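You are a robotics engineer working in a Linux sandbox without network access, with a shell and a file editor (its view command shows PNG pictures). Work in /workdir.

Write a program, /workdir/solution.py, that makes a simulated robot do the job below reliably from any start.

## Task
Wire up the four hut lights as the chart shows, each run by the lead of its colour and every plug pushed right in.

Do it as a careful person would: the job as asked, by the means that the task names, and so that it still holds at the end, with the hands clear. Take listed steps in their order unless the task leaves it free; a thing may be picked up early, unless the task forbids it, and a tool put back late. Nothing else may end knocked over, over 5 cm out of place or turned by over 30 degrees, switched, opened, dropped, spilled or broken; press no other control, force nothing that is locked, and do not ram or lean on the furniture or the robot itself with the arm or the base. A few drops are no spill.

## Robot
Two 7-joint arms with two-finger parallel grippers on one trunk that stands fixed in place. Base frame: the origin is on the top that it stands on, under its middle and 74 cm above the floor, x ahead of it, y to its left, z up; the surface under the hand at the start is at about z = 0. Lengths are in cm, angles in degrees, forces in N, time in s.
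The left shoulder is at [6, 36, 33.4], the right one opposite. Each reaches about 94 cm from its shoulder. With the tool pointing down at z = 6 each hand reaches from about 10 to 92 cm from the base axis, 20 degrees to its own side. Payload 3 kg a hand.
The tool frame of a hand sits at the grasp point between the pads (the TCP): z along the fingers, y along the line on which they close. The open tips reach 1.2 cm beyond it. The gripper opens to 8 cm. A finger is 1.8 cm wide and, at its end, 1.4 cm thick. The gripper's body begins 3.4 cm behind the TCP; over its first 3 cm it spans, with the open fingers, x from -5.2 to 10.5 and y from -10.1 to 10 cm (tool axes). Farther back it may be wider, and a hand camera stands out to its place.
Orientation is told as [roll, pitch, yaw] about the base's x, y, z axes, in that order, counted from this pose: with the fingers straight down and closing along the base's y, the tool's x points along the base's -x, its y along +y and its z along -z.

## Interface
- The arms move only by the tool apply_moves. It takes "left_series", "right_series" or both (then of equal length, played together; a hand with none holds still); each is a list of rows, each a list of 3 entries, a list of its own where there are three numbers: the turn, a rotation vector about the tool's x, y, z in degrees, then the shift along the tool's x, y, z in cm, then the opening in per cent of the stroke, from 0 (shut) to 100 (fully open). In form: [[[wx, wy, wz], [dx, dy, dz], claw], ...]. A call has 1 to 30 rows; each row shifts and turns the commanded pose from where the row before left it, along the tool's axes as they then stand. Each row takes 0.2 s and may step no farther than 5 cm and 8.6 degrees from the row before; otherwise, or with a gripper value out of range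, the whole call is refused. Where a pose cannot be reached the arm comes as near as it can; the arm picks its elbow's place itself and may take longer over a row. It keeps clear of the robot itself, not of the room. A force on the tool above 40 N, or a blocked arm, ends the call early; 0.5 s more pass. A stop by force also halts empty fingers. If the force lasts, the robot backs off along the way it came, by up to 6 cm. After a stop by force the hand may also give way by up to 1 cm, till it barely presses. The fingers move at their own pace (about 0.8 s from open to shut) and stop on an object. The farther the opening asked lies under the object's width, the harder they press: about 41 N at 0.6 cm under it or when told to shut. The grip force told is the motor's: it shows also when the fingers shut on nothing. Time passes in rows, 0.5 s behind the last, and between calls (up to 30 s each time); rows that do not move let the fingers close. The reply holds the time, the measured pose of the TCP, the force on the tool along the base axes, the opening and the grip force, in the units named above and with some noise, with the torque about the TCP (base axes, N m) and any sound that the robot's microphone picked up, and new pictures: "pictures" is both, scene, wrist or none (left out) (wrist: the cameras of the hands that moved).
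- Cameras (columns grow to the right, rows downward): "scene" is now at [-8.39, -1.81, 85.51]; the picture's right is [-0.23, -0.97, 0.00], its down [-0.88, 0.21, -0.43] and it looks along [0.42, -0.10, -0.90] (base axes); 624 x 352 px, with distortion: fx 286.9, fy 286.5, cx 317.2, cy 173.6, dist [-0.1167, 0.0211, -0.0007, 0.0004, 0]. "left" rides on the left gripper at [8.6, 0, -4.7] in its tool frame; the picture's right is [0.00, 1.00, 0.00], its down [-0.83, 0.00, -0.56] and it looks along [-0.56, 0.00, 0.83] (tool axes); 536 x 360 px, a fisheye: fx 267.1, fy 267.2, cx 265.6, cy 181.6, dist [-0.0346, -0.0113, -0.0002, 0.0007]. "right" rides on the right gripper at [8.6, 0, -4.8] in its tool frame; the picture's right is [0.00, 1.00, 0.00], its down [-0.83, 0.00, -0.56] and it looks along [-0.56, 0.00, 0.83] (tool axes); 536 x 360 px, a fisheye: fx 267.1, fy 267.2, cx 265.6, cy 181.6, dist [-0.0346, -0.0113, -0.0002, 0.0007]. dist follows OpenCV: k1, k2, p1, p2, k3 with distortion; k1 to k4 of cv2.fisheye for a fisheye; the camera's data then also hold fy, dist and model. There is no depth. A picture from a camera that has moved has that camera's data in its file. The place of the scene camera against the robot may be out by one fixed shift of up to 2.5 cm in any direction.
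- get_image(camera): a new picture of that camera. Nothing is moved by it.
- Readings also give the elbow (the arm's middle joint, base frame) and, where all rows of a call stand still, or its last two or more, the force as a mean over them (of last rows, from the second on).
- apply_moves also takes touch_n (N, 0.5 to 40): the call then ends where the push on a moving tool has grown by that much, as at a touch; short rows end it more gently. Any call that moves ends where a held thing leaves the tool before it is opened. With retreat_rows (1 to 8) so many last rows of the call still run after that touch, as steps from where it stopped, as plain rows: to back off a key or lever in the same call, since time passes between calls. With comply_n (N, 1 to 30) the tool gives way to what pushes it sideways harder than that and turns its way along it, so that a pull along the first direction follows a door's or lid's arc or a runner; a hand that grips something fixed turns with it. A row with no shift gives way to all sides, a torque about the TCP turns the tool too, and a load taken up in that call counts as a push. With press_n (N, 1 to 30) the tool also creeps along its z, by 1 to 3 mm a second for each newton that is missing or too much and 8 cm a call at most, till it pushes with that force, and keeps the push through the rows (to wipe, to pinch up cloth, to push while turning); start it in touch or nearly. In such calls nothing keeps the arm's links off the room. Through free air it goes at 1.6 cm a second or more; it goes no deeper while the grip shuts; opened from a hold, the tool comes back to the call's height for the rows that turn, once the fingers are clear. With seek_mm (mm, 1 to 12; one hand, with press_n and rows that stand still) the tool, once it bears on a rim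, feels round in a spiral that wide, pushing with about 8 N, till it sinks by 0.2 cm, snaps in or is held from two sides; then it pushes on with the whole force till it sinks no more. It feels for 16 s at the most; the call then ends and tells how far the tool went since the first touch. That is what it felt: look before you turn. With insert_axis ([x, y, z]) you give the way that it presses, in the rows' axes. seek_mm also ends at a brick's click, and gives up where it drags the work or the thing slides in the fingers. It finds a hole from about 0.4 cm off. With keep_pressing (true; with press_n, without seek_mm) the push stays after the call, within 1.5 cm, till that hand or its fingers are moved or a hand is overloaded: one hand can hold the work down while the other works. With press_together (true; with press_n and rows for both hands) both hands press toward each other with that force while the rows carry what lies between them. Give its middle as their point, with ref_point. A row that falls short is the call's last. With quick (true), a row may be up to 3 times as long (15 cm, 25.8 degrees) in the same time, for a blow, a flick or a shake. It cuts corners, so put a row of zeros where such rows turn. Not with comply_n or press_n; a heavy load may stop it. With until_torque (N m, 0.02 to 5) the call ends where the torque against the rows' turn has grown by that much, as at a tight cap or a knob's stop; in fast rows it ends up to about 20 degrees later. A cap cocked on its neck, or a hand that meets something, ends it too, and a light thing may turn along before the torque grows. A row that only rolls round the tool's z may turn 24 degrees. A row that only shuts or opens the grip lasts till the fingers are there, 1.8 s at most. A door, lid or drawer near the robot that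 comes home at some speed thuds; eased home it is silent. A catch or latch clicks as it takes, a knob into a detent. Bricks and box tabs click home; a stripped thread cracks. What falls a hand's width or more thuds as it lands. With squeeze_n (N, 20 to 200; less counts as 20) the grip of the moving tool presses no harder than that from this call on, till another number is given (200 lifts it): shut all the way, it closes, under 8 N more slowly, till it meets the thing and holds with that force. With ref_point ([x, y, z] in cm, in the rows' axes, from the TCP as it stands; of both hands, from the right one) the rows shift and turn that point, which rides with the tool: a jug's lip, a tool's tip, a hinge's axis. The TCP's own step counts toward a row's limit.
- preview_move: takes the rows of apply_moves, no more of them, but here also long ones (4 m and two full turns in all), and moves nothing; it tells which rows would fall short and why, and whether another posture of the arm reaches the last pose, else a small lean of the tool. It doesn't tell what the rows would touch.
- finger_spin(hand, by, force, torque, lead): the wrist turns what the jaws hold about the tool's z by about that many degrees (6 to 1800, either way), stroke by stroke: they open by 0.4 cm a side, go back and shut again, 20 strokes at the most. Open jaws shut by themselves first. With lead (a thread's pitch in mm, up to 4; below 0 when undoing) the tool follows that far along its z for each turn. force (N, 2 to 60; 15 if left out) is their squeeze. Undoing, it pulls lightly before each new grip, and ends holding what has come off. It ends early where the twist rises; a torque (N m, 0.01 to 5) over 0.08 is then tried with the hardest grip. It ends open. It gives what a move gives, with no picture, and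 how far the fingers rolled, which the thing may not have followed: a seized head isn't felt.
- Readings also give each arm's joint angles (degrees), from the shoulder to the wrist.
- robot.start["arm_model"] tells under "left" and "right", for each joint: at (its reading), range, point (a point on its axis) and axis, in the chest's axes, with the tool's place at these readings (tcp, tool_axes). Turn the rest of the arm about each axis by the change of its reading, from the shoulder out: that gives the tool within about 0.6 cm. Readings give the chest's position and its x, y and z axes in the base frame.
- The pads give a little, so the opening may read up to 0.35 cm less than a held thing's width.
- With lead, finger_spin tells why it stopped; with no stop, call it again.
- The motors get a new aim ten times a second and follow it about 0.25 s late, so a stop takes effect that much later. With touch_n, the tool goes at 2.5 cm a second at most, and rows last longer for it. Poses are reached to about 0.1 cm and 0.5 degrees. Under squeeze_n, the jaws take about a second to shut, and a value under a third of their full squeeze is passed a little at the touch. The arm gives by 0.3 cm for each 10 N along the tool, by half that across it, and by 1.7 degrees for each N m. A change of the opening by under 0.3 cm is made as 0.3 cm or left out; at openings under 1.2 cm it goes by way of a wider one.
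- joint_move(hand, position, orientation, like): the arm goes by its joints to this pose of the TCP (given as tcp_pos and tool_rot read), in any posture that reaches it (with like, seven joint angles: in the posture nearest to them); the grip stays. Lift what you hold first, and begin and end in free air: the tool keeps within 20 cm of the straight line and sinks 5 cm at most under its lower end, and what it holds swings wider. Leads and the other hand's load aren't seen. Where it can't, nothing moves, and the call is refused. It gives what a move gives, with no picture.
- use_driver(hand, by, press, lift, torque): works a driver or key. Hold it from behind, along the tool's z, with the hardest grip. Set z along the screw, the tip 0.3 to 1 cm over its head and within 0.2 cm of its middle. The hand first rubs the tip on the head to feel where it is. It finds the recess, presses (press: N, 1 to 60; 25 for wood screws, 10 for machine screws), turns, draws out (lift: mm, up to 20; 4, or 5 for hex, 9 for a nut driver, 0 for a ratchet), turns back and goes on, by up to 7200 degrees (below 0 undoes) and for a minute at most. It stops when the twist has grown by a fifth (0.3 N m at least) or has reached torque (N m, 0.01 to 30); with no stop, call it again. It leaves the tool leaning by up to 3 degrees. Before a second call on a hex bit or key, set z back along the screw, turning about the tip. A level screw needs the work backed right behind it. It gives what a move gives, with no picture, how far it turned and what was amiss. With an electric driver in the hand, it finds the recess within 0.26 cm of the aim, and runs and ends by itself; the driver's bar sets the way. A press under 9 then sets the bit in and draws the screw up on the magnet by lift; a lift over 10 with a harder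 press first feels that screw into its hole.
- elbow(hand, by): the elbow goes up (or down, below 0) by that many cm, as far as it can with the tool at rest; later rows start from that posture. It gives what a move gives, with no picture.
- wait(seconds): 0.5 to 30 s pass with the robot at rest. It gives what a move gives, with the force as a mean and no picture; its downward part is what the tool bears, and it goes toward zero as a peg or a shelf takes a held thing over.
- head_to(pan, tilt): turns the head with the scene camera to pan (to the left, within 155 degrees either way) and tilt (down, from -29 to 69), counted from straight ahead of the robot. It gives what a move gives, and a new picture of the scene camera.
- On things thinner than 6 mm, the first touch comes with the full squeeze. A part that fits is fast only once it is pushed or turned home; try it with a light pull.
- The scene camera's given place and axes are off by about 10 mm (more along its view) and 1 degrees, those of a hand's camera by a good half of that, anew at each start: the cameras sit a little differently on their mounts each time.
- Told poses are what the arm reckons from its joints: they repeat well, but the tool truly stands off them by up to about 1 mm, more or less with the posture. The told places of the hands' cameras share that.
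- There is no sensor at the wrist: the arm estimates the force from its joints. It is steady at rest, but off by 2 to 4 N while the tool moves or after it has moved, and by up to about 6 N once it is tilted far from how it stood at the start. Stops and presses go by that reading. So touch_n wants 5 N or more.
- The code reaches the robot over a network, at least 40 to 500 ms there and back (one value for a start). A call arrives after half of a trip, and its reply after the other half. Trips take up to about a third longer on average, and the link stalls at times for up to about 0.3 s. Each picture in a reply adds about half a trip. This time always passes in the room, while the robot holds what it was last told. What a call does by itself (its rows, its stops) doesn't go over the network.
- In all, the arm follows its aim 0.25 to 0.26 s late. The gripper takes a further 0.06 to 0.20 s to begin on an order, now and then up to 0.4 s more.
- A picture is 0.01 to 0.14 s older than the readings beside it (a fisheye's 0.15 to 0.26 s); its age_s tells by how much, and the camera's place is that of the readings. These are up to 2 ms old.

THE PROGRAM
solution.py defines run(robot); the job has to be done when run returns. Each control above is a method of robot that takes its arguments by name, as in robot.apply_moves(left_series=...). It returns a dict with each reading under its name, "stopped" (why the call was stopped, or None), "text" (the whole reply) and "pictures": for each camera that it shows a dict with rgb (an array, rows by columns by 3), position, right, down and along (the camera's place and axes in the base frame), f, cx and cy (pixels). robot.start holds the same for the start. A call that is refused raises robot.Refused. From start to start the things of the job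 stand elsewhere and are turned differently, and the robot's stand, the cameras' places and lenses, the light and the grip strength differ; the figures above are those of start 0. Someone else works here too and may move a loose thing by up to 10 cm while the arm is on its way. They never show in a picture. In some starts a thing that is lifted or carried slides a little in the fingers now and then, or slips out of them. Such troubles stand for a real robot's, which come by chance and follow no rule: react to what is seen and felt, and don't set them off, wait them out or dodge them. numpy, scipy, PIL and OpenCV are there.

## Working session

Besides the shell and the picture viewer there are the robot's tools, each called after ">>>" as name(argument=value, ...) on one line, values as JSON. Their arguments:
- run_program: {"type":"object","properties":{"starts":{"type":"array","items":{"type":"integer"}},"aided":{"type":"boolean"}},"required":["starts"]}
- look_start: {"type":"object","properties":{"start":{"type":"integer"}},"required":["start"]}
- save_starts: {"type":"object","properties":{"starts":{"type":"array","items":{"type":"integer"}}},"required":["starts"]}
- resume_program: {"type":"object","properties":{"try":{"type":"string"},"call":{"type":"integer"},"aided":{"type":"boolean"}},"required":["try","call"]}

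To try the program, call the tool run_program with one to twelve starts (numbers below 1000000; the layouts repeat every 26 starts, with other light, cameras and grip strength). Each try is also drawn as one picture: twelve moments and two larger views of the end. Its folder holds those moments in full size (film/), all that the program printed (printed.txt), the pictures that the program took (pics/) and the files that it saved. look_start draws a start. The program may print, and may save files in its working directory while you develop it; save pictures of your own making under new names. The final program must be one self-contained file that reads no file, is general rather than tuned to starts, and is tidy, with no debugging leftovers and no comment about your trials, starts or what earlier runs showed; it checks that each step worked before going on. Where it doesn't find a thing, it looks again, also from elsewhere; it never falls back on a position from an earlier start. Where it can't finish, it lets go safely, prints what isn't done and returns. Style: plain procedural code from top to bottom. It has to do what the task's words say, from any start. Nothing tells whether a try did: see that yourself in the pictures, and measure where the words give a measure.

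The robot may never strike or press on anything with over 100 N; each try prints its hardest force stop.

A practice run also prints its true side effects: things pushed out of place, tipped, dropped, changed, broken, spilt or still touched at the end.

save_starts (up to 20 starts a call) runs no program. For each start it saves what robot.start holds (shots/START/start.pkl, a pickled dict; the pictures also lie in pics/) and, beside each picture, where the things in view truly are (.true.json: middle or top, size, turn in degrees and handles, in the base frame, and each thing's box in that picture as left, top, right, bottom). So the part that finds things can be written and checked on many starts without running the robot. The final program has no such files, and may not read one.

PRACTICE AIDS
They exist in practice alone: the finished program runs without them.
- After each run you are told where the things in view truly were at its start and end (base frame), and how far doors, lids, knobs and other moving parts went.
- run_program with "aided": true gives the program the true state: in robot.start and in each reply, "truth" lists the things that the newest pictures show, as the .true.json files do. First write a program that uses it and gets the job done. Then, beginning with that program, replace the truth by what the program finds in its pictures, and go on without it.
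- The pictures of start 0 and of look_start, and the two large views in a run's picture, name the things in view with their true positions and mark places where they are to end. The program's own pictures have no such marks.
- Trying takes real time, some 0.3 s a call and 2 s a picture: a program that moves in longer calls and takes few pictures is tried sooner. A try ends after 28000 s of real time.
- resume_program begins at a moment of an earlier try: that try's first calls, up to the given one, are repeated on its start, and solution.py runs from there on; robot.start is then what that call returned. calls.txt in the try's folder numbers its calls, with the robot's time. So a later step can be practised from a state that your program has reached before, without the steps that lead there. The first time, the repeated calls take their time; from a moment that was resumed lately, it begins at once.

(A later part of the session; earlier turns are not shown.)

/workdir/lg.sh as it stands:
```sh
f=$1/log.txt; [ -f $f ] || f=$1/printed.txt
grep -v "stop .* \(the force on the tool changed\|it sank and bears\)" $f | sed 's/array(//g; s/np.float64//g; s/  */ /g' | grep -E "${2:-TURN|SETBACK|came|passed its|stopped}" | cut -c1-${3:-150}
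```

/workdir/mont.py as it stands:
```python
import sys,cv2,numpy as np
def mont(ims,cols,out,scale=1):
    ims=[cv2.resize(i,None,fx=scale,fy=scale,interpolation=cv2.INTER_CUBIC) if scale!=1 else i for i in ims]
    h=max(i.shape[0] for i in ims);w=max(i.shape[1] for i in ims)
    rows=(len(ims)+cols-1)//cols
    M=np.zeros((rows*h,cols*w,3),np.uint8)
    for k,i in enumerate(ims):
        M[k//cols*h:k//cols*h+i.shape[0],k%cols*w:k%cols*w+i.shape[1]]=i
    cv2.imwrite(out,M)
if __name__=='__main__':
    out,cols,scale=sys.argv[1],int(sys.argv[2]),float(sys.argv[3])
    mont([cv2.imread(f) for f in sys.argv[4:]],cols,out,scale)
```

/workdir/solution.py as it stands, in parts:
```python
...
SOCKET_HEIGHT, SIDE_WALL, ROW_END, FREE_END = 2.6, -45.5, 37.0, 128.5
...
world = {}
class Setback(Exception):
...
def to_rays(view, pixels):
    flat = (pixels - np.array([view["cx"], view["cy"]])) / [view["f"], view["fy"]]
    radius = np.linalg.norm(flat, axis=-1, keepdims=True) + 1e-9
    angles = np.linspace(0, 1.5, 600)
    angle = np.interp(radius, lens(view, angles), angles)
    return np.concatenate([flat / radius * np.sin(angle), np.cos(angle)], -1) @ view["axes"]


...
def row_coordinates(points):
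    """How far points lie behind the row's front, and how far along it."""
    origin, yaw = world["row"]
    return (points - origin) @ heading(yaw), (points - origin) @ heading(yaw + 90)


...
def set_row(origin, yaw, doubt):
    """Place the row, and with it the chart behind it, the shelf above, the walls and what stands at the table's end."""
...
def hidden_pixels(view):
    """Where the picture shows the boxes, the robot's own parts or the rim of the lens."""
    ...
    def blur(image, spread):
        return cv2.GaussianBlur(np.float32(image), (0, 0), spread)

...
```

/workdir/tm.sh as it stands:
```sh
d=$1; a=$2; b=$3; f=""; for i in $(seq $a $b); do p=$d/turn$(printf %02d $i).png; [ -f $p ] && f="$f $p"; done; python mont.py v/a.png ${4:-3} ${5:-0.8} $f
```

>>> run_program(starts=[52003,52006,52002])

```text
start 52003: the program ran to its end; ended at 1279 s after 726 calls; force stops 0; side effects: none; picture: runs/033_start52003/film.png
truly, at the start (base frame, cm): black lead middle [29.5, -13.7, 0.7]; black plug middle [26.2, 12.5, 0.7], turned -174.0 degrees; black plug middle [28.4, -39.9, 0.7], turned -7.0 degrees; yellow lead middle [30.5, -18.1, 0.3]; yellow plug middle [32.2, 7.6, 0.7], turned 8.0 degrees; yellow plug middle [25.7, -43.7, 0.7], turned -178.0 degrees; blue lead middle [37.3, -14.8, 0.3]; blue plug middle [37.2, 11.8, 0.7], turned -18.0 degrees; blue plug middle [37.3, -41.4, 0.7], turned -47.0 degrees; red lead middle [25.1, 2.2, 0.3]; red plug middle [25.3, 28.9, 0.7], turned -10.0 degrees; red plug middle [25.0, -24.4, 0.7], turned -10.0 degrees; green lead middle [29.7, -10.2, 0.3]; green plug middle [28.6, 16.4, 0.7], turned 1.0 degrees; green plug middle [30.1, -36.8, 0.7], turned 179.0 degrees; wiring chart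 middle [59.1, -5.9, 13.3], turned -88.0 degrees
truly, at the end (base frame, cm): black lead middle [25.4, 2.3, 1.2]; black plug middle [38.1, 2.0, 2.6], turned 89.0 degrees; black plug middle [38.1, -5.5, 2.6], turned 82.0 degrees; yellow lead middle [31.5, 3.0, 2.1]; yellow plug middle [38.1, 11.0, 2.6], turned -90.0 degrees; yellow plug middle [38.1, -9.5, 2.6], turned -89.0 degrees; blue lead middle [26.1, -28.1, 1.1]; blue plug middle [38.1, -13.5, 2.6], turned -89.0 degrees; blue plug middle [38.1, -43.5, 2.6], turned -89.0 degrees; red lead middle [27.9, 1.2, 1.4]; red plug middle [38.1, 20.0, 2.6], turned 81.0 degrees; red plug middle [38.1, -17.5, 2.5], turned 72.0 degrees; green lead middle [24.3, -27.3, 0.9]; green plug middle [38.1, -21.5, 2.6], turned 86.0 degrees; green plug middle [38.1, -33.5, 2.6], turned -78.0 degrees
All ten plugs are pushed right in.

start 52006: the program ran to its end; ended at 1213 s after 750 calls; force stops 1, the hardest at 40 N; side effects: none; picture: runs/033_start52006/film.png
truly, at the start (base frame, cm): black lead middle [27.8, -18.6, 0.3]; black plug middle [28.2, 8.0, 0.7], turned -2.0 degrees; black plug middle [27.4, -45.2, 0.7], turned 180.0 degrees; yellow lead middle [34.5, -23.7, 0.3]; yellow plug middle [35.4, 2.2, 0.7], turned -168.0 degrees; yellow plug middle [32.2, -49.6, 0.7], turned 4.0 degrees; blue lead middle [33.6, -10.5, 0.3]; blue plug middle [32.1, 16.1, 0.7], turned -176.0 degrees; blue plug middle [35.1, -37.0, 0.7], turned 3.0 degrees; red lead middle [22.7, -6.5, 0.3]; red plug middle [22.5, 20.2, 0.7], turned -7.0 degrees; red plug middle [23.0, -33.1, 0.7], turned -9.0 degrees; green lead middle [20.4, -21.1, 0.3]; green plug middle [18.8, 5.5, 0.7], turned -2.0 degrees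; green plug middle [22.1, -47.7, 0.7], turned -170.0 degrees; wiring chart middle [61.1, -11.7, 13.3], turned -92.0 degrees
truly, at the end (base frame, cm): black lead middle [24.5, -0.5, 1.0]; black plug middle [38.1, 2.0, 2.6], turned 87.0 degrees; black plug middle [38.1, -5.5, 2.6], turned 84.0 degrees; yellow lead middle [59.2, 104.9, 0.4]; yellow plug middle [47.8, 100.5, 0.7], turned 95.0 degrees; yellow plug middle [47.7, 95.3, 0.7], turned 113.0 degrees; blue lead middle [26.1, -27.5, 1.2]; blue plug middle [38.1, -13.5, 2.6], turned 91.0 degrees; blue plug middle [38.1, -43.5, 2.6], turned 90.0 degrees; red plug middle [40.7, 100.9, 0.7], turned -121.0 degrees; green lead middle [24.3, -27.3, 0.8]; green plug middle [38.1, -21.5, 2.6], turned 83.0 degrees; green plug middle [38.1, -33.5, 2.5], turned 59.0 degrees
Not done: no plug is in red hut, yellow hut, 1, 3.

start 52002: the program ran to its end; ended at 1093 s after 654 calls; force stops 1, the hardest at 40 N; side effects: none; picture: runs/033_start52002/film.png
truly, at the start (base frame, cm): black lead middle [26.0, -22.2, 0.3]; black plug middle [26.5, 4.4, 0.7], turned -2.0 degrees; black plug middle [25.7, -48.9, 0.7], turned 180.0 degrees; yellow lead middle [33.2, -19.6, 0.3]; yellow plug middle [32.0, 6.7, 0.7], turned 16.0 degrees; yellow plug middle [35.7, -45.8, 0.7], turned -163.0 degrees; blue lead middle [35.8, -0.4, 0.3]; blue plug middle [35.5, 26.2, 0.7], turned -8.0 degrees; blue plug middle [37.6, -26.9, 0.7], turned -34.0 degrees; red lead middle [30.9, -9.7, 0.4]; red plug middle [24.7, 16.1, 0.7], turned -166.0 degrees; red plug middle [36.6, -35.5, 0.7], turned 7.0 degrees; green lead middle [32.1, -7.5, 0.3]; green plug middle [33.1, 19.1, 0.7], turned -5.0 degrees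; green plug middle [31.8, -34.1, 0.7], turned -169.0 degrees; wiring chart middle [59.6, -21.2, 13.3], turned -90.0 degrees
truly, at the end (base frame, cm): black lead middle [24.6, -0.5, 0.9]; black plug middle [38.1, 2.0, 2.6], turned 90.0 degrees; black plug middle [38.1, -5.5, 2.6], turned -89.0 degrees; yellow lead middle [24.8, 1.3, 0.9]; yellow plug middle [38.1, 11.0, 2.6], turned 90.0 degrees; yellow plug middle [38.1, -9.5, 2.6], turned -113.0 degrees; blue lead middle [26.1, -28.7, 1.1]; blue plug middle [38.1, -13.5, 2.6], turned -92.0 degrees; blue plug middle [38.1, -43.5, 2.6], turned -90.0 degrees; red lead middle [27.9, 1.2, 1.5]; red plug middle [38.1, 20.0, 2.6], turned -90.0 degrees; red plug middle [38.1, -17.5, 2.7], turned -92.0 degrees; green lead middle [24.3, -27.4, 0.9]; green plug middle [38.1, -21.5, 2.6], turned 90.0 degrees; green plug middle [38.1, -33.5, 2.6], turned 92.0 degrees
All ten plugs are pushed right in.
```

```bash
cd /workdir && for s in 52006 52003 52002; do echo == $s; sh lg.sh runs/033_start$s "TURN|SETBACK|press again" 140; done; sh tm.sh runs/033_start52006 0 11 3 0.6
```

```text
== 52006
93 TURN 0 red [22.5 20.2] 93 left tow plug [22.5 20.2] to [ 40.8 101.5] turn 0 tilt 8 tips 0.33 cost 3.11 cpu 9.3
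150 TURN 1 red [34.8 48.6] -93 left tow plug [34.8 48.6] to [ 40.8 101.5] turn 0 tilt 8 tips 0.33 cost 2.58 cpu 11.2
213 TURN 2 black [31.4 11.7] 80 left tow plug [31.4 11.7] to [33.7 89.6] turn 140 tilt -12 tips 0.33 cost 3.27 cpu 3.1
266 TURN 3 yellow [35.6 2.1] 102 left tow plug [35.6 2.1] to [47.7 95.5] turn -90 tilt 8 tips 0.33 cost 3.91 cpu 1.8
283 SETBACK it did not come up
303 TURN 4 blue [34.2 17. ] 88 left tow cord [33.5 6.7] to [22.7 73.2] turn -38 tilt 8 tips -0.05 cost 5.11 cpu 1.8
349 TURN 5 yellow [24.4 33.5] 41 left tow plug [24.4 33.5] to [47.7 95.5] turn 160 tilt 8 tips 0.33 cost 3.64 cpu 1.4
403 TURN 6 green [18.8 5.5] 97 right tow plug [18.8 5.5] to [29.6 31.6] turn 140 tilt 8 tips 0.33 cost 10.89 cpu 5.1
460 TURN 7 green [ 21. -19.5] -100 left tow plug [ 21. -19.5] to [ 27.4 -22.4] turn 0 tilt 8 tips 0.33 cost 1.66 cpu 0.6
506 TURN 8 green [ 27.4 -22.4] -98 left green hut turn 0 tilt 30 tips 0.12 cost 11.02 cpu 1.0
567 TURN 9 green [28.8 13.2] 89 left 4 turn -20 tilt 12 tips 0.12 cost 1.57 cpu 1.2
619 TURN 10 blue [45.2 55.3] -141 left tow plug [45.2 55.3] to [27.5 13.6] turn 0 tilt 8 tips 0.33 cost 4.09 cpu 7.0
674 TURN 11 blue [28. 13.1] 0 left tow plug [28. 13.1] to [ 27.4 -25.4] turn 0 tilt -12 tips 0.33 cost 9.34 cpu 1.1
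710 TURN 12 blue [ 27.7 -25.6] -9 left tow plug [ 27.7 -25.6] to [ 29.4 -31.4] turn 0 tilt 8 tips 0.33 cost 11.98 cpu 1.1
747 TURN 13 blue [24.2 17. ] 78 right 2 turn 0 tilt 12 tips 0.12 cost 11.67 cpu 1.3
797 TURN 14 blue [ 29.6 -31.9] 21 left tow plug [ 29.6 -31.9] to [ 27.4 -16.4] turn -180 tilt -12 tips 0.33 cost 4.69 cpu 0.8
850 TURN 15 blue [ 26.9 -16.3] -1 left blue hut turn -40 tilt 30 tips 0.12 cost 2.31 cpu 0.6
914 TURN 16 yellow [40.1 44.2] -107 left tow plug [40.1 44.2] to [47.7 95.5] turn 0 tilt 8 tips 0.33 cost 2.35 cpu 2.2
960 TURN 17 black [29.6 37. ] -103 left IN turn 0 tilt 12 tips 0.33 cost 12.09 cpu 2.5
1013 TURN 18 black [25.9 40.7] 78 right cells turn -20 tilt 12 tips 0.12 cost 2.02 cpu 1.3
1075 TURN 19 yellow [48.8 31.1] 42 left tow plug [48.8 31.1] to [29.6 40.6] turn -160 tilt 30 tips 0.33 cost 4.39 cpu 0.8
1090 SETBACK it no longer lies there
1104 TURN 20 yellow [38.1 11.5] 98 left tow cord [23.5 5.3] to [ 25.4 -40.4] turn 63 tilt 8 tips -0.05 cost 6.19 cpu 3.2
1116 SETBACK it no longer lies there
== 52003
98 TURN 0 black [26.2 12.4] 90 left tow plug [26.2 12.4] to [40.4 89.5] turn -180 tilt -12 tips 0.33 cost 2.59 cpu 1.5
149 TURN 1 yellow [33.5 10.6] 80 left tow plug [33.5 10.6] to [47.4 95.5] turn -40 tilt 30 tips 0.33 cost 2.90 cpu 3.0
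210 TURN 2 red [25.3 28.8] 88 left tow plug [25.3 28.8] to [ 33.4 101.5] turn 20 tilt 8 tips 0.33 cost 3.82 cpu 2.3
263 TURN 3 green [31.5 -7.5] -96 left tow plug [31.5 -7.5] to [ 27.5 -22.5] turn -140 tilt -12 tips 0.33 cost 7.79 cpu 2.6
317 TURN 4 blue [37.3 11.8] 91 right tow plug [37.3 11.8] to [23.5 19.5] turn -90 tilt 30 tips 0.33 cost 8.96 cpu 2.8
374 TURN 5 blue [23.9 19.8] 131 left tow plug [23.9 19.8] to [22.5 83.5] turn 0 tilt 30 tips 0.33 cost 4.23 cpu 3.3
430 TURN 6 green [ 27.5 -22.7] -96 left green hut turn 0 tilt 30 tips 0.12 cost 2.38 cpu 0.9
471 TURN 7 green [30.5 13.2] 79 left 4 turn -20 tilt 12 tips 0.12 cost 1.63 cpu 0.9
518 TURN 8 blue [36.3 37.1] -96 right tow plug [36.3 37.1] to [27.5 16.5] turn 90 tilt 8 tips 0.33 cost 5.90 cpu 0.7
546 SETBACK the fingers did not get it
562 TURN 9 blue [38. 34.9] -69 left blue hut turn 40 tilt 30 tips 0.12 cost 3.60 cpu 1.2
626 TURN 10 blue [21.4 2.5] 100 right 2 turn 20 tilt 12 tips 0.12 cost 1.40 cpu 2.6
681 TURN 11 black [31.9 37.1] -102 left IN turn -20 tilt 30 tips 0.12 cost 2.15 cpu 1.7
744 TURN 12 black [32.1 42.8] 90 right cells turn 0 tilt 12 tips 0.33 cost 2.01 cpu 1.1
858 SETBACK it did not go in
885 TURN 13 black [31.1 42.3] 118 right cells turn 0 tilt 12 tips 0.33 cost 2.97 cpu 1.2
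991 TURN 14 yellow [35.3 38.5] -47 left 1 turn 0 tilt 12 tips 0.12 cost 0.56 cpu 1.6
1050 TURN 15 yellow [35.2 33.5] 92 right tow plug [35.2 33.5] to [29.5 31.5] turn -180 tilt 8 tips 0.33 cost 3.43 cpu 0.9
1101 TURN 16 yellow [29.3 31.8] 80 right yellow hut turn -20 tilt 30 tips 0.12 cost 1.74 cpu 1.0
1151 TURN 17 red [31.3 48.5] -95 left 3 turn 0 tilt 12 tips 0.12 cost 1.97 cpu 2.4
1214 TURN 18 red [24.5 28.4] 88 right red hut turn 0 tilt 30 tips 0.12 cost 2.81 cpu 1.3
== 52002
104 TURN 0 yellow [32.1 6.8] 100 left tow plug [32.1 6.8] to [47.1 95.6] turn -40 tilt 8 tips 0.33 cost 2.73 cpu 4.6
160 TURN 1 black [26.5 4.3] 84 left tow plug [26.5 4.3] to [33.1 89.5] turn 0 tilt 8 tips 0.33 cost 2.62 cpu 2.2
217 TURN 2 blue [38. 28.2] 84 left tow plug [38. 28.2] to [22.2 83.5] turn -180 tilt 8 tips 0.33 cost 3.28 cpu 1.6
269 TURN 3 red [32.7 37.3] 88 left tow cord [33.7 28.3] to [40.1 92.4] turn -172 tilt 8 tips -0.05 cost 4.06 cpu 1.4
322 TURN 4 green [33.2 20.6] 83 right tow plug [33.2 20.6] to [27.4 22.5] turn -40 tilt 30 tips 0.33 cost 0.88 cpu 1.7
382 TURN 5 green [ 31.6 -30.4] -91 left green hut turn 40 tilt 30 tips 0.12 cost 1.59 cpu 1.2
437 TURN 6 green [27.2 13.2] 90 right 4 turn 0 tilt 12 tips 0.12 cost 1.49 cpu 1.4
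491 TURN 7 blue [34.6 32.2] -79 left blue hut turn 0 tilt 30 tips 0.12 cost 3.07 cpu 1.6
555 TURN 8 blue [21.8 2.3] 93 right 2 turn 20 tilt 12 tips 0.12 cost 1.43 cpu 3.0
612 TURN 9 black [31.1 36.4] -89 left IN turn 0 tilt 12 tips 0.12 cost 2.23 cpu 1.7
675 TURN 10 black [25.5 40.2] 78 right cells turn -20 tilt 12 tips 0.12 cost 2.13 cpu 1.4
733 TURN 11 yellow [37.9 42.7] -98 left 1 turn 0 tilt 12 tips 0.12 cost 1.51 cpu 1.5
793 TURN 12 yellow [32.1 38.4] 78 right yellow hut turn 0 tilt 30 tips 0.33 cost 3.15 cpu 2.7
856 TURN 13 red [35. 7.2] -125 left tow plug [35. 7.2] to [ 21.5 -10.5] turn 20 tilt -12 tips 0.33 cost -2.16 cpu 0.9
914 TURN 14 red [ 21.7 -11. ] -132 left 3 turn 0 tilt 12 tips 0.12 cost 0.72 cpu 1.0
963 TURN 15 red [32.7 28.3] 98 right tow plug [32.7 28.3] to [23.4 16.5] turn -180 tilt 8 tips 0.33 cost 3.75 cpu 0.5
1019 TURN 16 red [23.3 16.5] 90 left red hut turn 0 tilt 30 tips 0.12 cost 0.96 cpu 1.2
```

View /workdir/v/a.png

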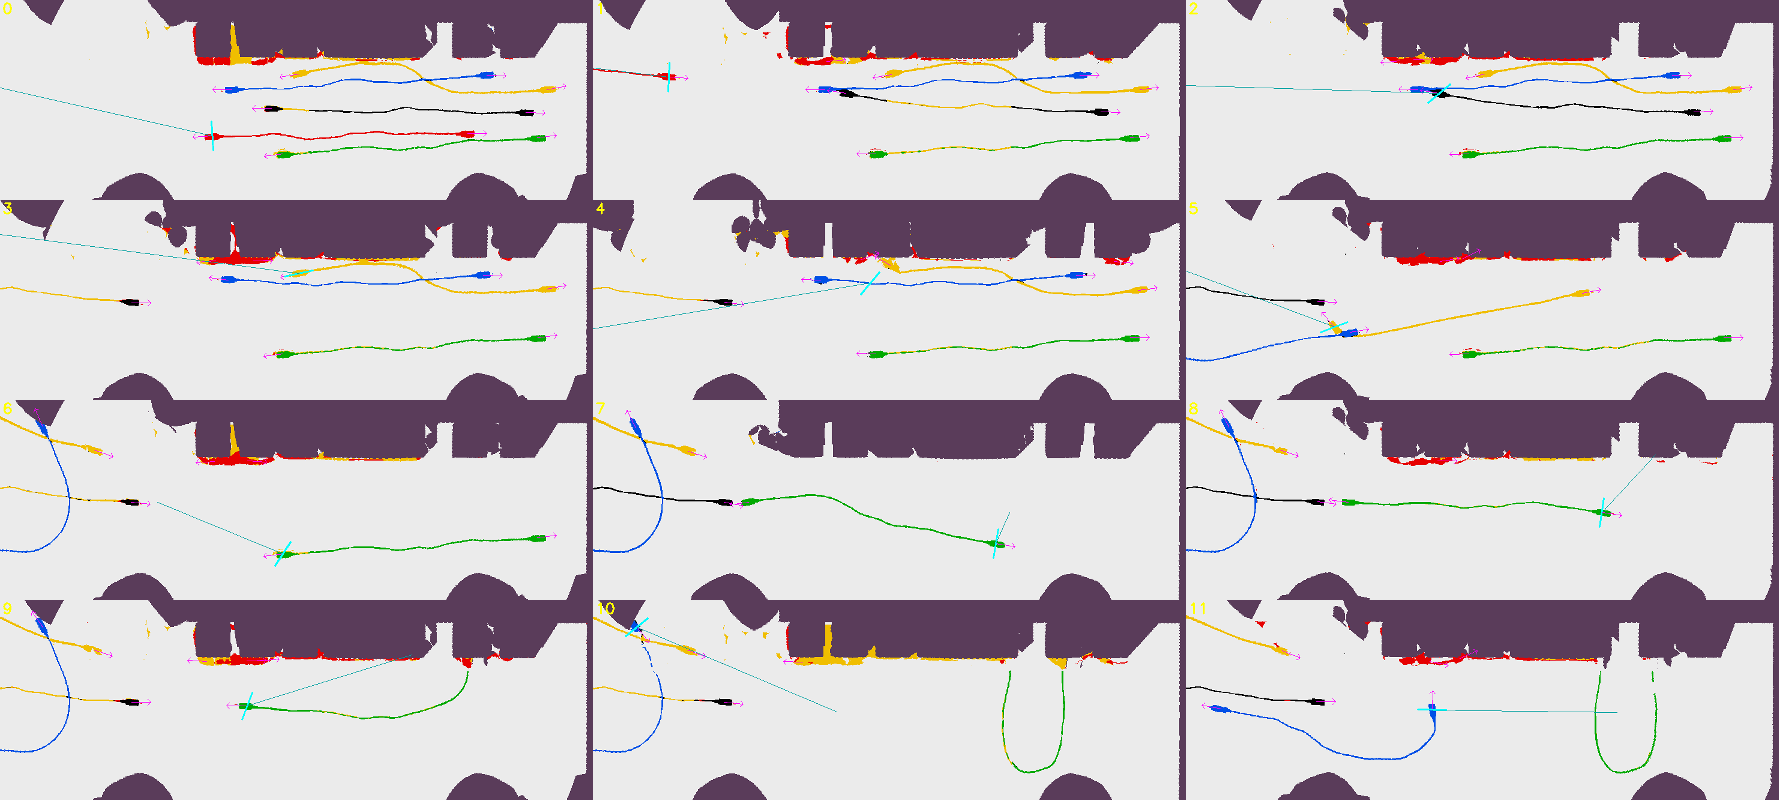

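```bash
cd /workdir && cat raw.py && python raw.py runs/033_start52006 1 && python - <<'E'
import cv2
print(cv2.imread('/workdir/v/b.png').shape)
E
```

```text
import sys,pickle,cv2,numpy as np,glob
from mont import mont
d=sys.argv[1];ims=[]
for a in sys.argv[2:]:
    if a[0]=='h':
        v,p=pickle.load(open(sorted(glob.glob(d+'/d*hover.pkl'))[int(a[1:])],'rb'));V=[v]
    else:
        t,_,k=a.partition(':');V=pickle.load(open(d+'/turn%02d.pkl'%int(t),'rb'))['views']
        V=sorted(V,key=lambda v:-v['place'][1])
        if k: V=[V[int(k)]]
    for v in V:
        i=v['rgb'][::-1,::-1,::-1].copy();cv2.putText(i,a,(4,18),0,.6,(255,0,255),2);ims.append(i)
mont(ims,3,'v/b.png',1.1)
(792, 1770, 3)
```

View /workdir/v/b.png

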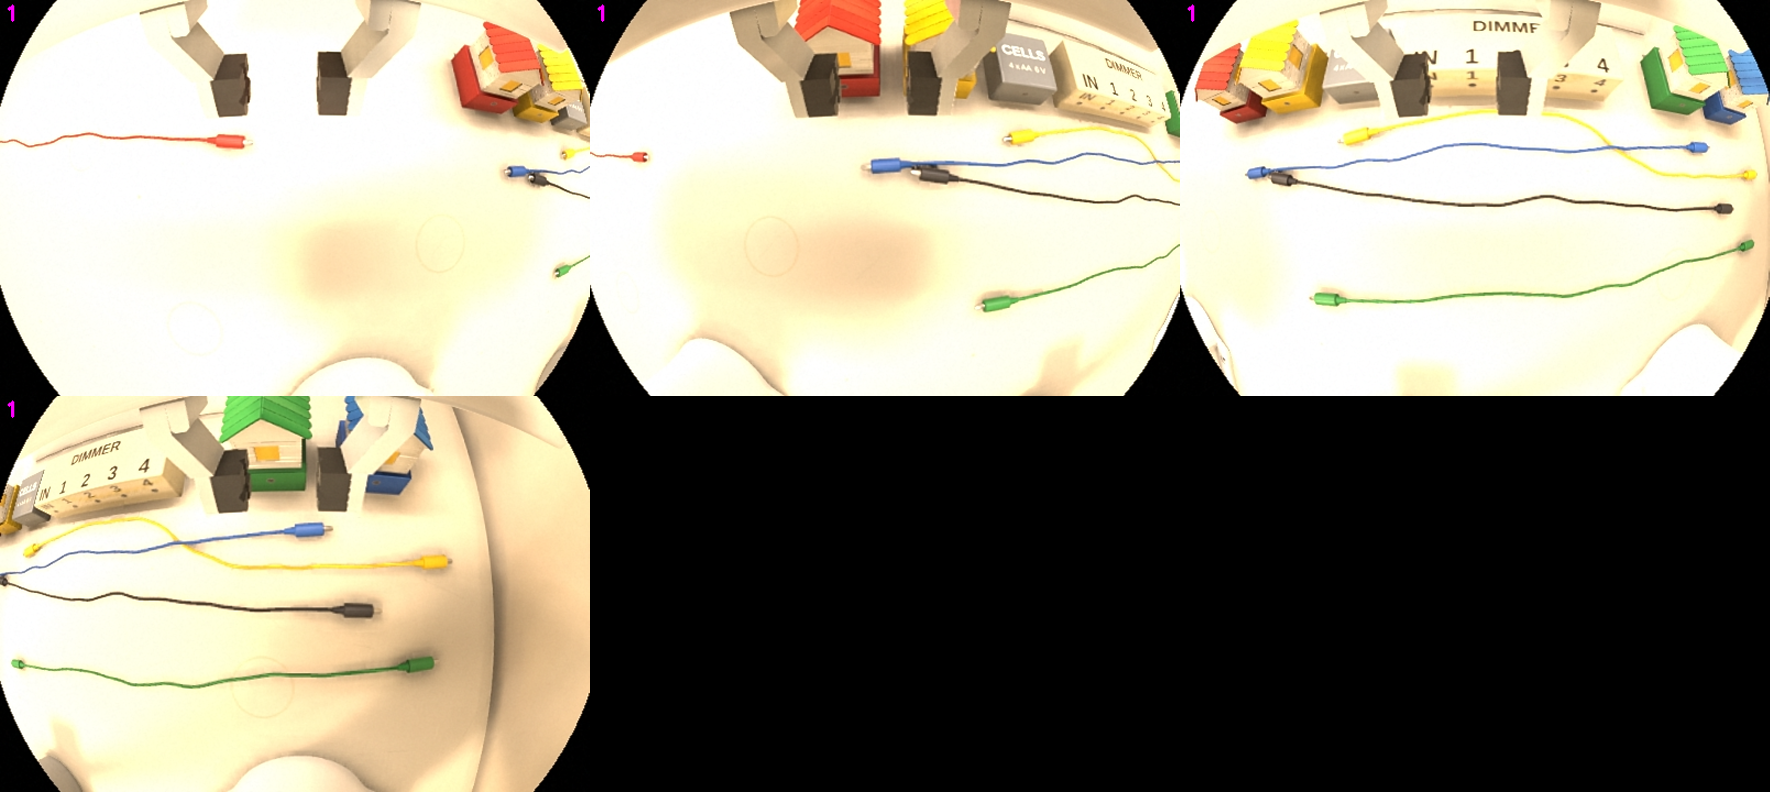

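```bash
cd /workdir && cat src/p3_see.py src/p4_row.py && cat pl.py hv.py | head -60
```

```text
# ---------------------------------------------------------------- cameras

CAMERA_PLACE, CAMERA_SLANT = np.array([8.6, 0.0, -4.75]), 34.3
HUES = {"red": 0.0, "yellow": 48.0, "green": 140.0, "blue": 215.0}


def camera_view(picture, error=np.zeros(6)):
    """A picture with its camera shifted and turned by the error of its mount."""
    axes = np.array([picture["right"], picture["down"], picture["along"]], float)
    return dict(picture, place=picture["position"] + error[:3] @ axes,
                axes=Rotation.from_rotvec(error[3:], degrees=True).as_matrix() @ axes)


def take_view(robot, hand):
    """A new picture; the arm rests a moment first, as a picture is older than the pose told with it."""
    note(robot.wait(seconds=0.5))
    picture = note(robot.get_image(camera=hand))["pictures"][hand]
    return camera_view(dict(picture, tool=(*tool_pose(hand), finger_gap(hand))), world["mount"][hand])


def lens(view, off_axis):
    """How far from the picture's middle, in focal lengths, a ray at this angle (radians) lands."""
    k = view["dist"]
    if view["model"] == "fisheye":
        return off_axis * np.polyval([k[3], k[2], k[1], k[0], 1], off_axis ** 2)
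    slope = np.tan(np.minimum(off_axis, 1.2))
    return slope * np.polyval([k[4], k[1], k[0], 1], slope ** 2)


def to_pixels(view, points):
    local = (points - view["place"]) @ view["axes"].T
    across = np.hypot(local[..., 0], local[..., 1]) + 1e-9
    scale = lens(view, np.minimum(np.arctan2(across, local[..., 2]), 1.6)) / across
    return local[..., :2] * scale[..., None] * [view["f"], view["fy"]] + [view["cx"], view["cy"]]


def to_rays(view, pixels):
    flat = (pixels - np.array([view["cx"], view["cy"]])) / [view["f"], view["fy"]]
    radius = np.linalg.norm(flat, axis=-1, keepdims=True) + 1e-9
    angles = np.linspace(0, 1.5, 600)
    angle = np.interp(radius, lens(view, angles), angles)
    return np.concatenate([flat / radius * np.sin(angle), np.cos(angle)], -1) @ view["axes"]


def sample(view, points, image=None, outside=0):
    """What the picture (or an image made from it) shows at a grid of points."""
    pixels = to_pixels(view, points).astype(np.float32)
    return cv2.remap(view["rgb"] if image is None else image, pixels[..., 0], pixels[..., 1], cv2.INTER_LINEAR,
                     borderValue=outside)


def level_grid(xs, ys, z):
    return np.stack(np.broadcast_arrays(xs[:, None], ys, z), -1)


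def looking_pose(target, yaw, slant, distance):
    """The tool pose from which the hand's camera looks at target along yaw, slant degrees off straight down."""
    axes = tool_axes(yaw, slant - CAMERA_SLANT)
    sight = heading(yaw) * np.sin(np.radians(slant)) - UP * np.cos(np.radians(slant))
    return target - distance * sight - axes @ CAMERA_PLACE, axes


def look_at(robot, hand, target, yaw, slant, distance, leeway=1.0):
    """Take a picture of target from about this direction, wherever the arm is at ease."""
    goals, costs = [], []
    for turn, tip, farther in ((0, 0, 0), (12, 0, 0), (-12, 0, 0), (0, -12, 2), (25, -6, 2), (-25, -6, 2),
                               (0, -20, 5), (45, -10, 3), (-45, -10, 3)):
        pose = looking_pose(target, yaw + turn * leeway, slant + tip * (slant > 15), distance + farther)
        if hand_room(*pose, finger_gap(hand)) > 3:
            postures, cost = good_postures(hand, [pose], finger_gap(hand))
            goals.append(postures)
            costs.append(cost + abs(turn) / 100 + abs(tip) / 60)
            if len(cost) and cost.min() < 0.2:
                break
    if not goals:
        raise Setback("no room to look")
    travel(robot, hand, np.vstack(goals), np.concatenate(costs))
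    return take_view(robot, hand)


def mount_error(views):
    """The shift and turn of a hand's camera that make rays to the same features in several views meet."""
    sift, found = cv2.SIFT_create(1500, contrastThreshold=0.02, enable_precise_upscale=True), []
    for view in views:
        grey = cv2.cvtColor(view["rgb"], cv2.COLOR_RGB2GRAY)
        grey = cv2.resize(grey, None, fx=2, fy=2, interpolation=cv2.INTER_CUBIC)
        points, looks = sift.detectAndCompute(grey, None)
        pixels = np.array([point.pt for point in points]) / 2 - 0.25
        found.append((to_rays(dict(view, axes=np.eye(3)), pixels), looks))
    pairs = []
    for i in range(len(views)):
        for j in range(i):
            for best, second in cv2.BFMatcher().knnMatch(found[i][1], found[j][1], k=2):
                one, two = found[i][0][best.queryIdx], found[j][0][best.trainIdx]
                if best.distance < 0.72 * second.distance and np.linalg.norm(one - two) > 0.012:
                    pairs.append((i, j, *one, *two))
    pairs = np.array(pairs).reshape(-1, 8)

    def misses(error, pairs):
        cameras = [camera_view(view, error) for view in views]
        places, axes = np.array([c["place"] for c in cameras]), np.array([c["axes"] for c in cameras])
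        i, j = pairs[:, :2].astype(int).T
        one, two = np.einsum("ni,nij->nj", pairs[:, 2:5], axes[i]), np.einsum("ni,nij->nj", pairs[:, 5:], axes[j])
        across = np.cross(one, places[j] - places[i]), np.cross(two, places[j] - places[i])
        pixels = views[0]["f"] * (across[0] * two).sum(1) / np.sqrt((across[0] ** 2 + across[1] ** 2).sum(1) + 1e-9)
        return np.r_[pixels, 0.5 * error]

    error = np.zeros(6)
    for limit, scale in ((14, 3.0), (5, 1.0), (2, 0.4)):
        near = pairs[abs(misses(error, pairs)[:-6]) < limit]
        error = least_squares(misses, error, loss="cauchy", f_scale=scale, args=(near,)).x
    return error if (abs(misses(error, near)) < 0.8).sum() > 80 and abs(error).max() < 3 else None


# ---------------------------------------------------------------- the row of boxes

def on_row(behind, along, z=0.0):
    """A point given from the foot of the dimmer's front: behind that front, along the row to the left, and up."""
    origin, yaw = world["row"]
    return origin + behind * heading(yaw) + along * heading(yaw + 90) + z * UP


def row_coordinates(points):
    """How far points lie behind the row's front, and how far along it."""
    origin, yaw = world["row"]
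    return (points - origin) @ heading(yaw), (points - origin) @ heading(yaw + 90)


def at_socket(name, before=0.0):
    return on_row(-before, SOCKETS[name], SOCKET_HEIGHT)


def set_row(origin, yaw, doubt):
    """Place the row, and with it the chart behind it, the shelf above, the walls and what stands at the table's end."""
    def box(front, back, along, width, low, high):
        size = np.array([back - front, width, high - low]) + 2 * doubt
        return block(on_row((front + back) / 2, along, (low + high) / 2), yaw, size)

    world["row"] = origin, yaw
    huts = [along for name, along in SOCKETS.items() if name.endswith("hut")]
    world["boxes"] = np.array([box(0, 6.5, 0, 20, -4, 5.4), box(0, 6.5, SOCKETS["cells"], 6.4, -4, 4)]
                              + [box(0, 6.5, along, 6.4, -4, 4) for along in huts]
                              + [box(0.3, 6.3, along, 7.2, 4, 11.4) for along in huts])
    room = [box(8.5, 99, ROW_END - 50, 100, -50, 13), box(12, 99, ROW_END - 50, 100, -50, 27),
            box(6, 99, 0, 400, 60, 200), box(32, 99, 0, 400, -50, 200), box(-200, 99, SIDE_WALL - 50, 100, -50, 200),
            box(-200, 99, FREE_END + 50, 100, -50, 9)]
    world["blocks"] = np.vstack([world["boxes"], room])


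def colour_strengths(image, white):
    """For each hut's colour, how strongly each pixel of an image shows it."""
    hue, strength, bright = cv2.split(cv2.cvtColor(np.float32(image / white), cv2.COLOR_RGB2HSV))
    return {colour: strength * (abs(wrap(hue - wanted)) < 25) * (bright > 0.1) for colour, wanted in HUES.items()}


def thickest(strength):
    """The pixel in the middle of the largest spot of a colour."""
    share = cv2.GaussianBlur(np.float32(strength > 0.4), (0, 0), 6)
    return np.unravel_index(share.argmax(), share.shape)


def spot_row(view):
    """Place the row roughly, by the huts' roofs in a picture of the scene camera; tells whether all four showed."""
    grid = level_grid(np.arange(15, 70, 0.4), np.arange(-75, 55, 0.4), 9.0)
    top = sample(view, grid)
    roofs = [grid[thickest(part)] for part in colour_strengths(top, np.median(top[top.any(-1)], axis=0)).values()]
    origin, yaw, misses = lay_row([SOCKETS[f"{colour} hut"] for colour in HUES], np.array(roofs))
    if misses.max() < 2.5:
        set_row(origin - 4.8 * heading(yaw), yaw, 2.5)
    return misses.max() < 2.5


def lay_row(alongs, places, weights=None):
    """Origin and yaw of the row that has these points at these distances along it, and how far each is off."""
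    alongs = np.array(alongs)
    yaw = yaw_of(np.polyfit(alongs, places, 1, w=weights)[0]) - 90
    origins = (places - alongs[:, None] * heading(yaw + 90)) * [1, 1, 0]
    origin = np.average(origins, axis=0, weights=weights)
    return origin, yaw, np.linalg.norm(origins - origin, axis=1)


def socket_strength(view, places):
    """How much the picture at each place differs from a small upright ring around it."""
    tones = np.log(view["rgb"].astype(np.float32) + 12)

    def around(radius, count):
        return np.array([sample(view, places + radius * np.array([0, np.cos(a), np.sin(a)]), tones, (np.nan,) * 3)
                         for a in np.arange(count) * 2 * np.pi / count])

    steps = around(0.65, 8) - around(0.15, 4).mean(0)
    return np.nan_to_num(np.sort((steps * unit(steps.mean(0) + 1e-6)).sum(-1), axis=0)[1])


def find_sockets(views):
    """Place the row exactly, by its sockets in several views; tells whether they showed."""
    step, (origin, yaw), alongs = 0.06, world["row"], np.array(list(SOCKETS.values()))
    xs, ys = origin[0] + np.arange(-10, 10, step), origin[1] + np.arange(-40, 43, step)
    grid = level_grid(xs, ys, SOCKET_HEIGHT)
    weights = np.array([(np.maximum((grid - v["place"])[..., 0], 1) / ((grid - v["place"]) ** 2).sum(-1)) ** 4
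                        for v in views])
    strength = (np.array([socket_strength(view, grid) for view in views]) * weights).sum(0) / weights.sum(0)
    strength = cv2.GaussianBlur(np.float32(strength), (0, 0), 1.5)
    wide = np.sqrt(ndimage.maximum_filter(np.maximum(strength, 0), 5))
    best, shifts = (0, None), np.mgrid[-140:141:2, -140:141:2].reshape(2, -1).T
    for turn in np.arange(-4, 4, 0.2):
        cells = np.int32((origin + alongs[:, None] * heading(yaw + turn + 90) - grid[0, 0])[:, :2] / step)
        tries = np.clip(cells + shifts[:, None], 6, np.array(wide.shape) - 7)
        score = wide[tries[..., 0], tries[..., 1]].sum(1)
        best = max(best, (score.max(), tries[score.argmax()]), key=lambda pair: pair[0])
    places, peaks = [], []
    for i, j in best[1]:
        window = strength[i - 6:i + 7, j - 6:j + 7]
        crest = np.maximum(window - 0.6 * window.max(), 0) + 1e-9
        places.append(np.average(grid[i - 6:i + 7, j - 6:j + 7].reshape(-1, 3), axis=0, weights=crest.ravel()))
        peaks.append(np.clip(window.max(), 0.01, 0.5))
    origin, yaw, misses = lay_row(alongs, np.array(places), np.array(peaks))
    found = ((np.array(peaks) > 0.15) & (misses < 0.3)).sum() >= 6
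    if found:
        set_row(origin, yaw, 0.0)
    return found


def read_chart(view):
    """The two sockets that each lead joins on the chart, from right to left; None if the view doesn't show it plainly.

    Between the drawn yellow and green huts, the four coloured lines rise side by side to sockets 1 to 4."""
    heights, alongs = np.meshgrid(np.arange(25, 4, -0.12), np.arange(36, -36, -0.15), indexing="ij")
    sheet = sample(view, on_row(11.3 + 0.73 * heights[..., None], alongs[..., None], heights[..., None]))
    strengths = colour_strengths(sheet, cv2.medianBlur(sheet, 61) + 1.0)
    shares = np.linspace(0.15, 0.85, 141)
    left, right = (np.array(thickest(strengths[colour])) for colour in ("yellow", "green"))
    band = (left + shares[:, None] * (right - left) + np.arange(34, 47)[:, None, None] * [1, 0]).T
    profiles = {colour: ndimage.map_coordinates(strengths[colour], band, order=1).mean(1) for colour in HUES}
    colours = sorted(HUES, key=lambda colour: profiles[colour].argmax())
    steps = np.diff([shares[profiles[colour].argmax()] for colour in colours])
    if min(profile.max() for profile in profiles.values()) < 0.15 or abs(steps - 0.1).max() > 0.035:
        return None
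    wiring = {"black": ("cells", "IN"), **{colour: (f"{colour} hut", str(k + 1)) for k, colour in enumerate(colours)}}
    return dict(sorted(wiring.items(), key=lambda lead: max(SOCKETS[name] for name in lead[1])))
import sys,glob
exec(open('/workdir/solution.py').read())
from mont import mont
PAL=np.zeros((256,3),np.uint8);PAL[:]=(90,60,90);PAL[0]=(235,235,235);PAL[1]=(0,0,230);PAL[2]=(0,190,240);PAL[3]=(0,170,0);PAL[4]=(230,80,0);PAL[5]=(0,0,0)
d=sys.argv[1];ims=[]
for a in sys.argv[2:]:
    t,col=a.split(':')
    D=pickle.load(open(d+'/turn%02d.pkl'%int(t),'rb'));world.update(D['world']);world['reading']=D['reading'];set_row(*world['row'],0)
    table=map_table([mark_colours(v) for v in D['views']])
    for p in table['plugs']:
        if p['colour']!=col: continue
        v=p['view'];c=to_pixels(v,p['middle']).astype(int);x0=int(np.clip(c[0]-55,0,536-110));y0=int(np.clip(c[1]-40,0,280))
        print(a,{k:x for k,x in p.items() if k!='view'})
        i=v['rgb'][...,::-1].copy();m=PAL[v['marks']].copy()
        cv2.arrowedLine(m,tuple(c),tuple(to_pixels(v,p['middle']+3*heading(p['yaw'])).astype(int)),(255,0,255),1)
        im=np.hstack([k[y0:y0+80,x0:x0+110][::-1,::-1] for k in (i,m)]).copy();im=cv2.resize(im,None,fx=3,fy=3,interpolation=cv2.INTER_CUBIC);cv2.putText(im,a,(4,14),0,.5,(255,0,255),1);ims.append(im)
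mont(ims,2,'v/b.png',1.0)
import sys,glob
exec(open('/workdir/solution.py').read())
from mont import mont
d=sys.argv[1];ims=[]
D=pickle.load(open(d+'/turn00.pkl','rb'));world.update(D['world']);world['reading']=D['reading'];set_row(*world['row'],0)
PAL=np.zeros((256,3),np.uint8);PAL[:]=(90,60,90);PAL[0]=(235,235,235);PAL[1]=(0,0,230);PAL[2]=(0,190,240);PAL[3]=(0,170,0);PAL[4]=(230,80,0);PAL[5]=(0,0,0)
fs=sorted(glob.glob(d+'/d*hover.pkl'))
for a in sys.argv[2:]:
    v,p=pickle.load(open(fs[int(a)],'rb'));v=mark_colours(v)
    c=to_pixels(v,p['middle']).astype(int);x0=int(np.clip(c[0]-110,0,536-220));y0=int(np.clip(c[1]-80,0,200))
    o=np.int32(barrel_outline(v,p['middle'],heading(p['yaw'])))
    i=v['rgb'][...,::-1].copy();m=PAL[v['marks']].copy()
    for k in (i,m): cv2.polylines(k,[o],True,(255,0,255),1)
    im=np.hstack([k[y0:y0+160,x0:x0+220][::-1,::-1] for k in (i,m)]).copy();cv2.putText(im,a+' '+p['colour'],(4,14),0,.5,(255,0,255),1);ims.append(im)
mont(ims,3,'v/a.png',1.2)
```

```bash
cd /workdir && cat > wh.py <<'E'
import sys,glob
exec(open('/workdir/solution.py').read())
def load(f):
    D=pickle.load(open(f,'rb'));world.update(D['world']);world['reading']=D['reading'];set_row(*world['row'],0);return D['views']
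def hid(view):
    hidden=hidden_pixels(view);rgb=view['rgb']
    rays = to_rays(view, np.stack(np.meshgrid(np.arange(rgb.shape[1]), np.arange(rgb.shape[0])), -1))
    behind, along = row_coordinates(view["place"] + rays * view["place"][2] / np.maximum(-rays[..., 2:], 0.02))
    return hidden | (behind > np.where(along > ROW_END + 2, 16, 7)) | (along < SIDE_WALL + 1)
for d in sorted(glob.glob('runs/03[013]_*')):
    out=[]
    for f in sorted(glob.glob(d+'/turn*.pkl'))[::5]:
        V=load(f);hand=world['hands'][0]
        for v in sorted(V,key=lambda v:-v['place'][1])[::3]:
            p=cv2.blur(v['rgb'],(3,3))[~hid(v)].astype(float);m=p.max(-1);ok=(m<245)&(m>150)
            w=np.median(p[ok]/m[ok,None],0) if ok.sum()>20 else np.zeros(3)
            out.append('%s %2d%% %.2f %.2f %.2f'%(hand[0],min(99,100*ok.mean()),*w))
    print(d[5:],' | '.join(out[:6]))
E
python wh.py
```

```text
100 row [ 39.37 -13.41   0.  ] 0.14078372634261882 0
360 row [ 39.37 -13.41   0.  ] 0.14078372634261882 0
604 row [ 39.37 -13.41   0.  ] 0.14078372634261882 0
887 row [ 39.37 -13.41   0.  ] 0.14078372634261882 0
030_start261 l 97% 1.00 0.90 0.71 | l 74% 1.00 0.88 0.68 | l 92% 1.00 0.90 0.71 | l 68% 1.00 0.88 0.68 | l 97% 1.00 0.90 0.71 | l 69% 1.00 0.89 0.69
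106 row [ 39.5  -13.46   0.  ] 0.03693113183831542 0
377 row [ 39.5  -13.46   0.  ] 0.03693113183831542 0
655 row [ 39.5  -13.46   0.  ] 0.03693113183831542 0
903 row [ 39.5  -13.46   0.  ] 0.03693113183831542 0
1228 row [ 39.5  -13.46   0.  ] 0.03693113183831542 0
1556 row [ 39.5  -13.46   0.  ] 0.03693113183831542 0
030_start265 l 38% 1.00 0.88 0.69 | l 71% 1.00 0.87 0.68 | l 75% 1.00 0.89 0.70 | l 66% 1.00 0.87 0.68 | r 96% 1.00 0.90 0.73 | r 83% 1.00 0.87 0.68
104 row [ 39.48 -13.53   0.  ] 0.10487577926389235 0
369 row [ 39.48 -13.53   0.  ] 0.10487577926389235 0
609 row [ 39.48 -13.53   0.  ] 0.10487577926389235 0
855 row [ 39.48 -13.53   0.  ] 0.10487577926389235 0
1160 row [ 39.48 -13.53   0.  ] 0.10487577926389235 0
030_start267 l 31% 1.00 0.87 0.69 | l 85% 1.00 0.87 0.67 | r 64% 1.00 0.86 0.67 | r 82% 1.00 0.86 0.66 | r 35% 1.00 0.86 0.67 | r 86% 1.00 0.85 0.66
103 row [ 39.36 -13.51   0.  ] -0.0011820233563781812 0
379 row [ 39.36 -13.51   0.  ] -0.0011820233563781812 0
632 row [ 39.36 -13.51   0.  ] -0.0011820233563781812 0
926 row [ 39.36 -13.51   0.  ] -0.0011820233563781812 0
030_start270 l 88% 1.00 0.87 0.68 | l 74% 1.00 0.85 0.65 | l 76% 1.00 0.87 0.67 | l 72% 1.00 0.85 0.65 | r 95% 1.00 0.89 0.70 | r 70% 1.00 0.87 0.66
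98 row [ 39.43 -13.47   0.  ] 0.036155469614854496 0
352 row [ 39.43 -13.47   0.  ] 0.036155469614854496 0
615 row [ 39.43 -13.47   0.  ] 0.036155469614854496 0
885 row [ 39.43 -13.47   0.  ] 0.036155469614854496 0
1252 row [ 39.43 -13.47   0.  ] 0.036155469614854496 0
030_start271 l 97% 1.00 0.89 0.70 | l 69% 1.00 0.87 0.67 | l 92% 1.00 0.89 0.70 | l 82% 1.00 0.87 0.67 | r 94% 1.00 0.91 0.72 | r 70% 1.00 0.88 0.67
97 row [ 39.53 -18.46   0.  ] 0.05163535127539376 0
346 row [ 39.53 -18.46   0.  ] 0.05163535127539376 0
584 row [ 39.53 -18.46   0.  ] 0.05163535127539376 0
811 row [ 39.53 -18.46   0.  ] 0.05163535127539376 0
1073 row [ 39.53 -18.46   0.  ] 0.05163535127539376 0
030_start273 l 98% 1.00 0.89 0.70 | l 67% 1.00 0.87 0.68 | l 95% 1.00 0.89 0.70 | l 63% 1.00 0.87 0.68 | l 95% 1.00 0.89 0.70 | l 71% 1.00 0.87 0.68
124 row [ 39.45 -13.49   0.  ] 0.043978979184828404 0
442 row [ 39.45 -13.49   0.  ] 0.043978979184828404 0
776 row [ 39.45 -13.49   0.  ] 0.043978979184828404 0
1095 row [ 39.45 -13.49   0.  ] 0.043978979184828404 0
031_start158 l 96% 1.00 0.87 0.70 | l 75% 1.00 0.85 0.67 | r 51% 1.00 0.88 0.71 | r 79% 1.00 0.88 0.70 | l 94% 1.00 0.87 0.70 | l 70% 1.00 0.86 0.68
98 row [39.5  -8.42  0.  ] 0.042662706118832716 0
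354 row [39.5  -8.42  0.  ] 0.042662706118832716 0
632 row [39.5  -8.42  0.  ] 0.042662706118832716 0
937 row [39.5  -8.42  0.  ] 0.042662706118832716 0
031_start216 l 97% 1.00 0.89 0.70 | l 81% 1.00 0.86 0.67 | r 49% 1.00 0.88 0.68 | r 64% 1.00 0.86 0.66 | l 72% 1.00 0.88 0.70 | l 84% 1.00 0.86 0.67
102 row [ 39.5  -13.49   0.  ] 0.0967826319382965 0
363 row [ 39.5  -13.49   0.  ] 0.0967826319382965 0
645 row [ 39.5  -13.49   0.  ] 0.0967826319382965 0
957 row [ 39.5  -13.49   0.  ] 0.0967826319382965 0
031_start272 l 24% 1.00 0.85 0.67 | l 74% 1.00 0.84 0.65 | l 36% 1.00 0.86 0.67 | l 59% 1.00 0.84 0.65 | l 20% 1.00 0.86 0.67 | l 66% 1.00 0.85 0.65
98 row [ 39.47 -13.5    0.  ] 0.01512730502176396 0
363 row [ 39.47 -13.5    0.  ] 0.01512730502176396 0
629 row [ 39.47 -13.5    0.  ] 0.01512730502176396 0
930 row [ 39.47 -13.5    0.  ] 0.01512730502176396 0
031_start275 l 90% 1.00 0.92 0.76 | l 51% 1.00 0.91 0.73 | r 63% 1.00 0.86 0.66 | r 79% 1.00 0.86 0.65 | r 38% 1.00 0.86 0.66 | r 80% 1.00 0.86 0.66
96 row [ 39.42 -13.37   0.  ] -0.07118252780614398 0
339 row [ 39.42 -13.37   0.  ] -0.07118252780614398 0
574 row [ 39.42 -13.37   0.  ] -0.07118252780614398 0
866 row [ 39.42 -13.37   0.  ] -0.07118252780614398 0
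031_start276 l 84% 1.00 0.89 0.69 | l 71% 1.00 0.87 0.67 | l 95% 1.00 0.89 0.69 | l 74% 1.00 0.87 0.67 | l 94% 1.00 0.89 0.69 | l 79% 1.00 0.87 0.68
107 row [ 39.39 -13.47   0.  ] 0.134415050103172 0
362 row [ 39.39 -13.47   0.  ] 0.134415050103172 0
678 row [ 39.39 -13.47   0.  ] 0.134415050103172 0
970 row [ 39.39 -13.47   0.  ] 0.134415050103172 0
1295 row [ 39.39 -13.47   0.  ] 0.134415050103172 0
031_start280 l 97% 1.00 0.89 0.70 | l 71% 1.00 0.87 0.68 | l 94% 1.00 0.89 0.70 | l 74% 1.00 0.87 0.68 | r 37% 1.00 0.87 0.68 | r 59% 1.00 0.85 0.65
94 row [ 39.45 -13.39   0.  ] 0.007586307014861404 0
340 row [ 39.45 -13.39   0.  ] 0.007586307014861404 0
576 row [ 39.45 -13.39   0.  ] 0.007586307014861404 0
871 row [ 39.45 -13.39   0.  ] 0.007586307014861404 0
031_start283 l 97% 1.00 0.93 0.74 | l 62% 1.00 0.92 0.72 | l 89% 1.00 0.93 0.74 | l 82% 1.00 0.91 0.72 | l 97% 1.00 0.93 0.74 | l 76% 1.00 0.91 0.72
104 row [ 39.47 -13.47   0.  ] 0.17976441752686867 0
382 row [ 39.47 -13.47   0.  ] 0.17976441752686867 0
675 row [ 39.47 -13.47   0.  ] 0.17976441752686867 0
963 row [ 39.47 -13.47   0.  ] 0.17976441752686867 0
033_start52002 l 97% 1.00 0.86 0.67 | l 77% 1.00 0.84 0.64 | r 95% 1.00 0.89 0.69 | r 75% 1.00 0.88 0.67 | l 97% 1.00 0.86 0.67 | l 72% 1.00 0.85 0.65
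98 row [ 39.47 -13.51   0.  ] 0.01098012459951292 0
374 row [ 39.47 -13.51   0.  ] 0.01098012459951292 0
626 row [ 39.47 -13.51   0.  ] 0.01098012459951292 0
1050 row [ 39.47 -13.51   0.  ] 0.01098012459951292 0
033_start52003 l 83% 1.00 0.87 0.68 | l 78% 1.00 0.85 0.66 | r 47% 1.00 0.86 0.65 | r 66% 1.00 0.86 0.64 | l 77% 1.00 0.87 0.68 | l 79% 1.00 0.85 0.67
93 row [ 39.45 -13.46   0.  ] -0.15503254234859298 0
349 row [ 39.45 -13.46   0.  ] -0.15503254234859298 0
619 row [ 39.45 -13.46   0.  ] -0.15503254234859298 0
850 row [ 39.45 -13.46   0.  ] -0.15503254234859298 0
1104 row [ 39.45 -13.46   0.  ] -0.15503254234859298 0
1193 row [ 39.45 -13.46   0.  ] -0.15503254234859298 0
033_start52006 l  2% 1.00 0.85 0.68 | l 29% 1.00 0.84 0.64 | l  5% 1.00 0.86 0.70 | l 26% 1.00 0.85 0.65 | l  3% 1.00 0.91 0.84 | l 15% 1.00 0.84 0.64
```

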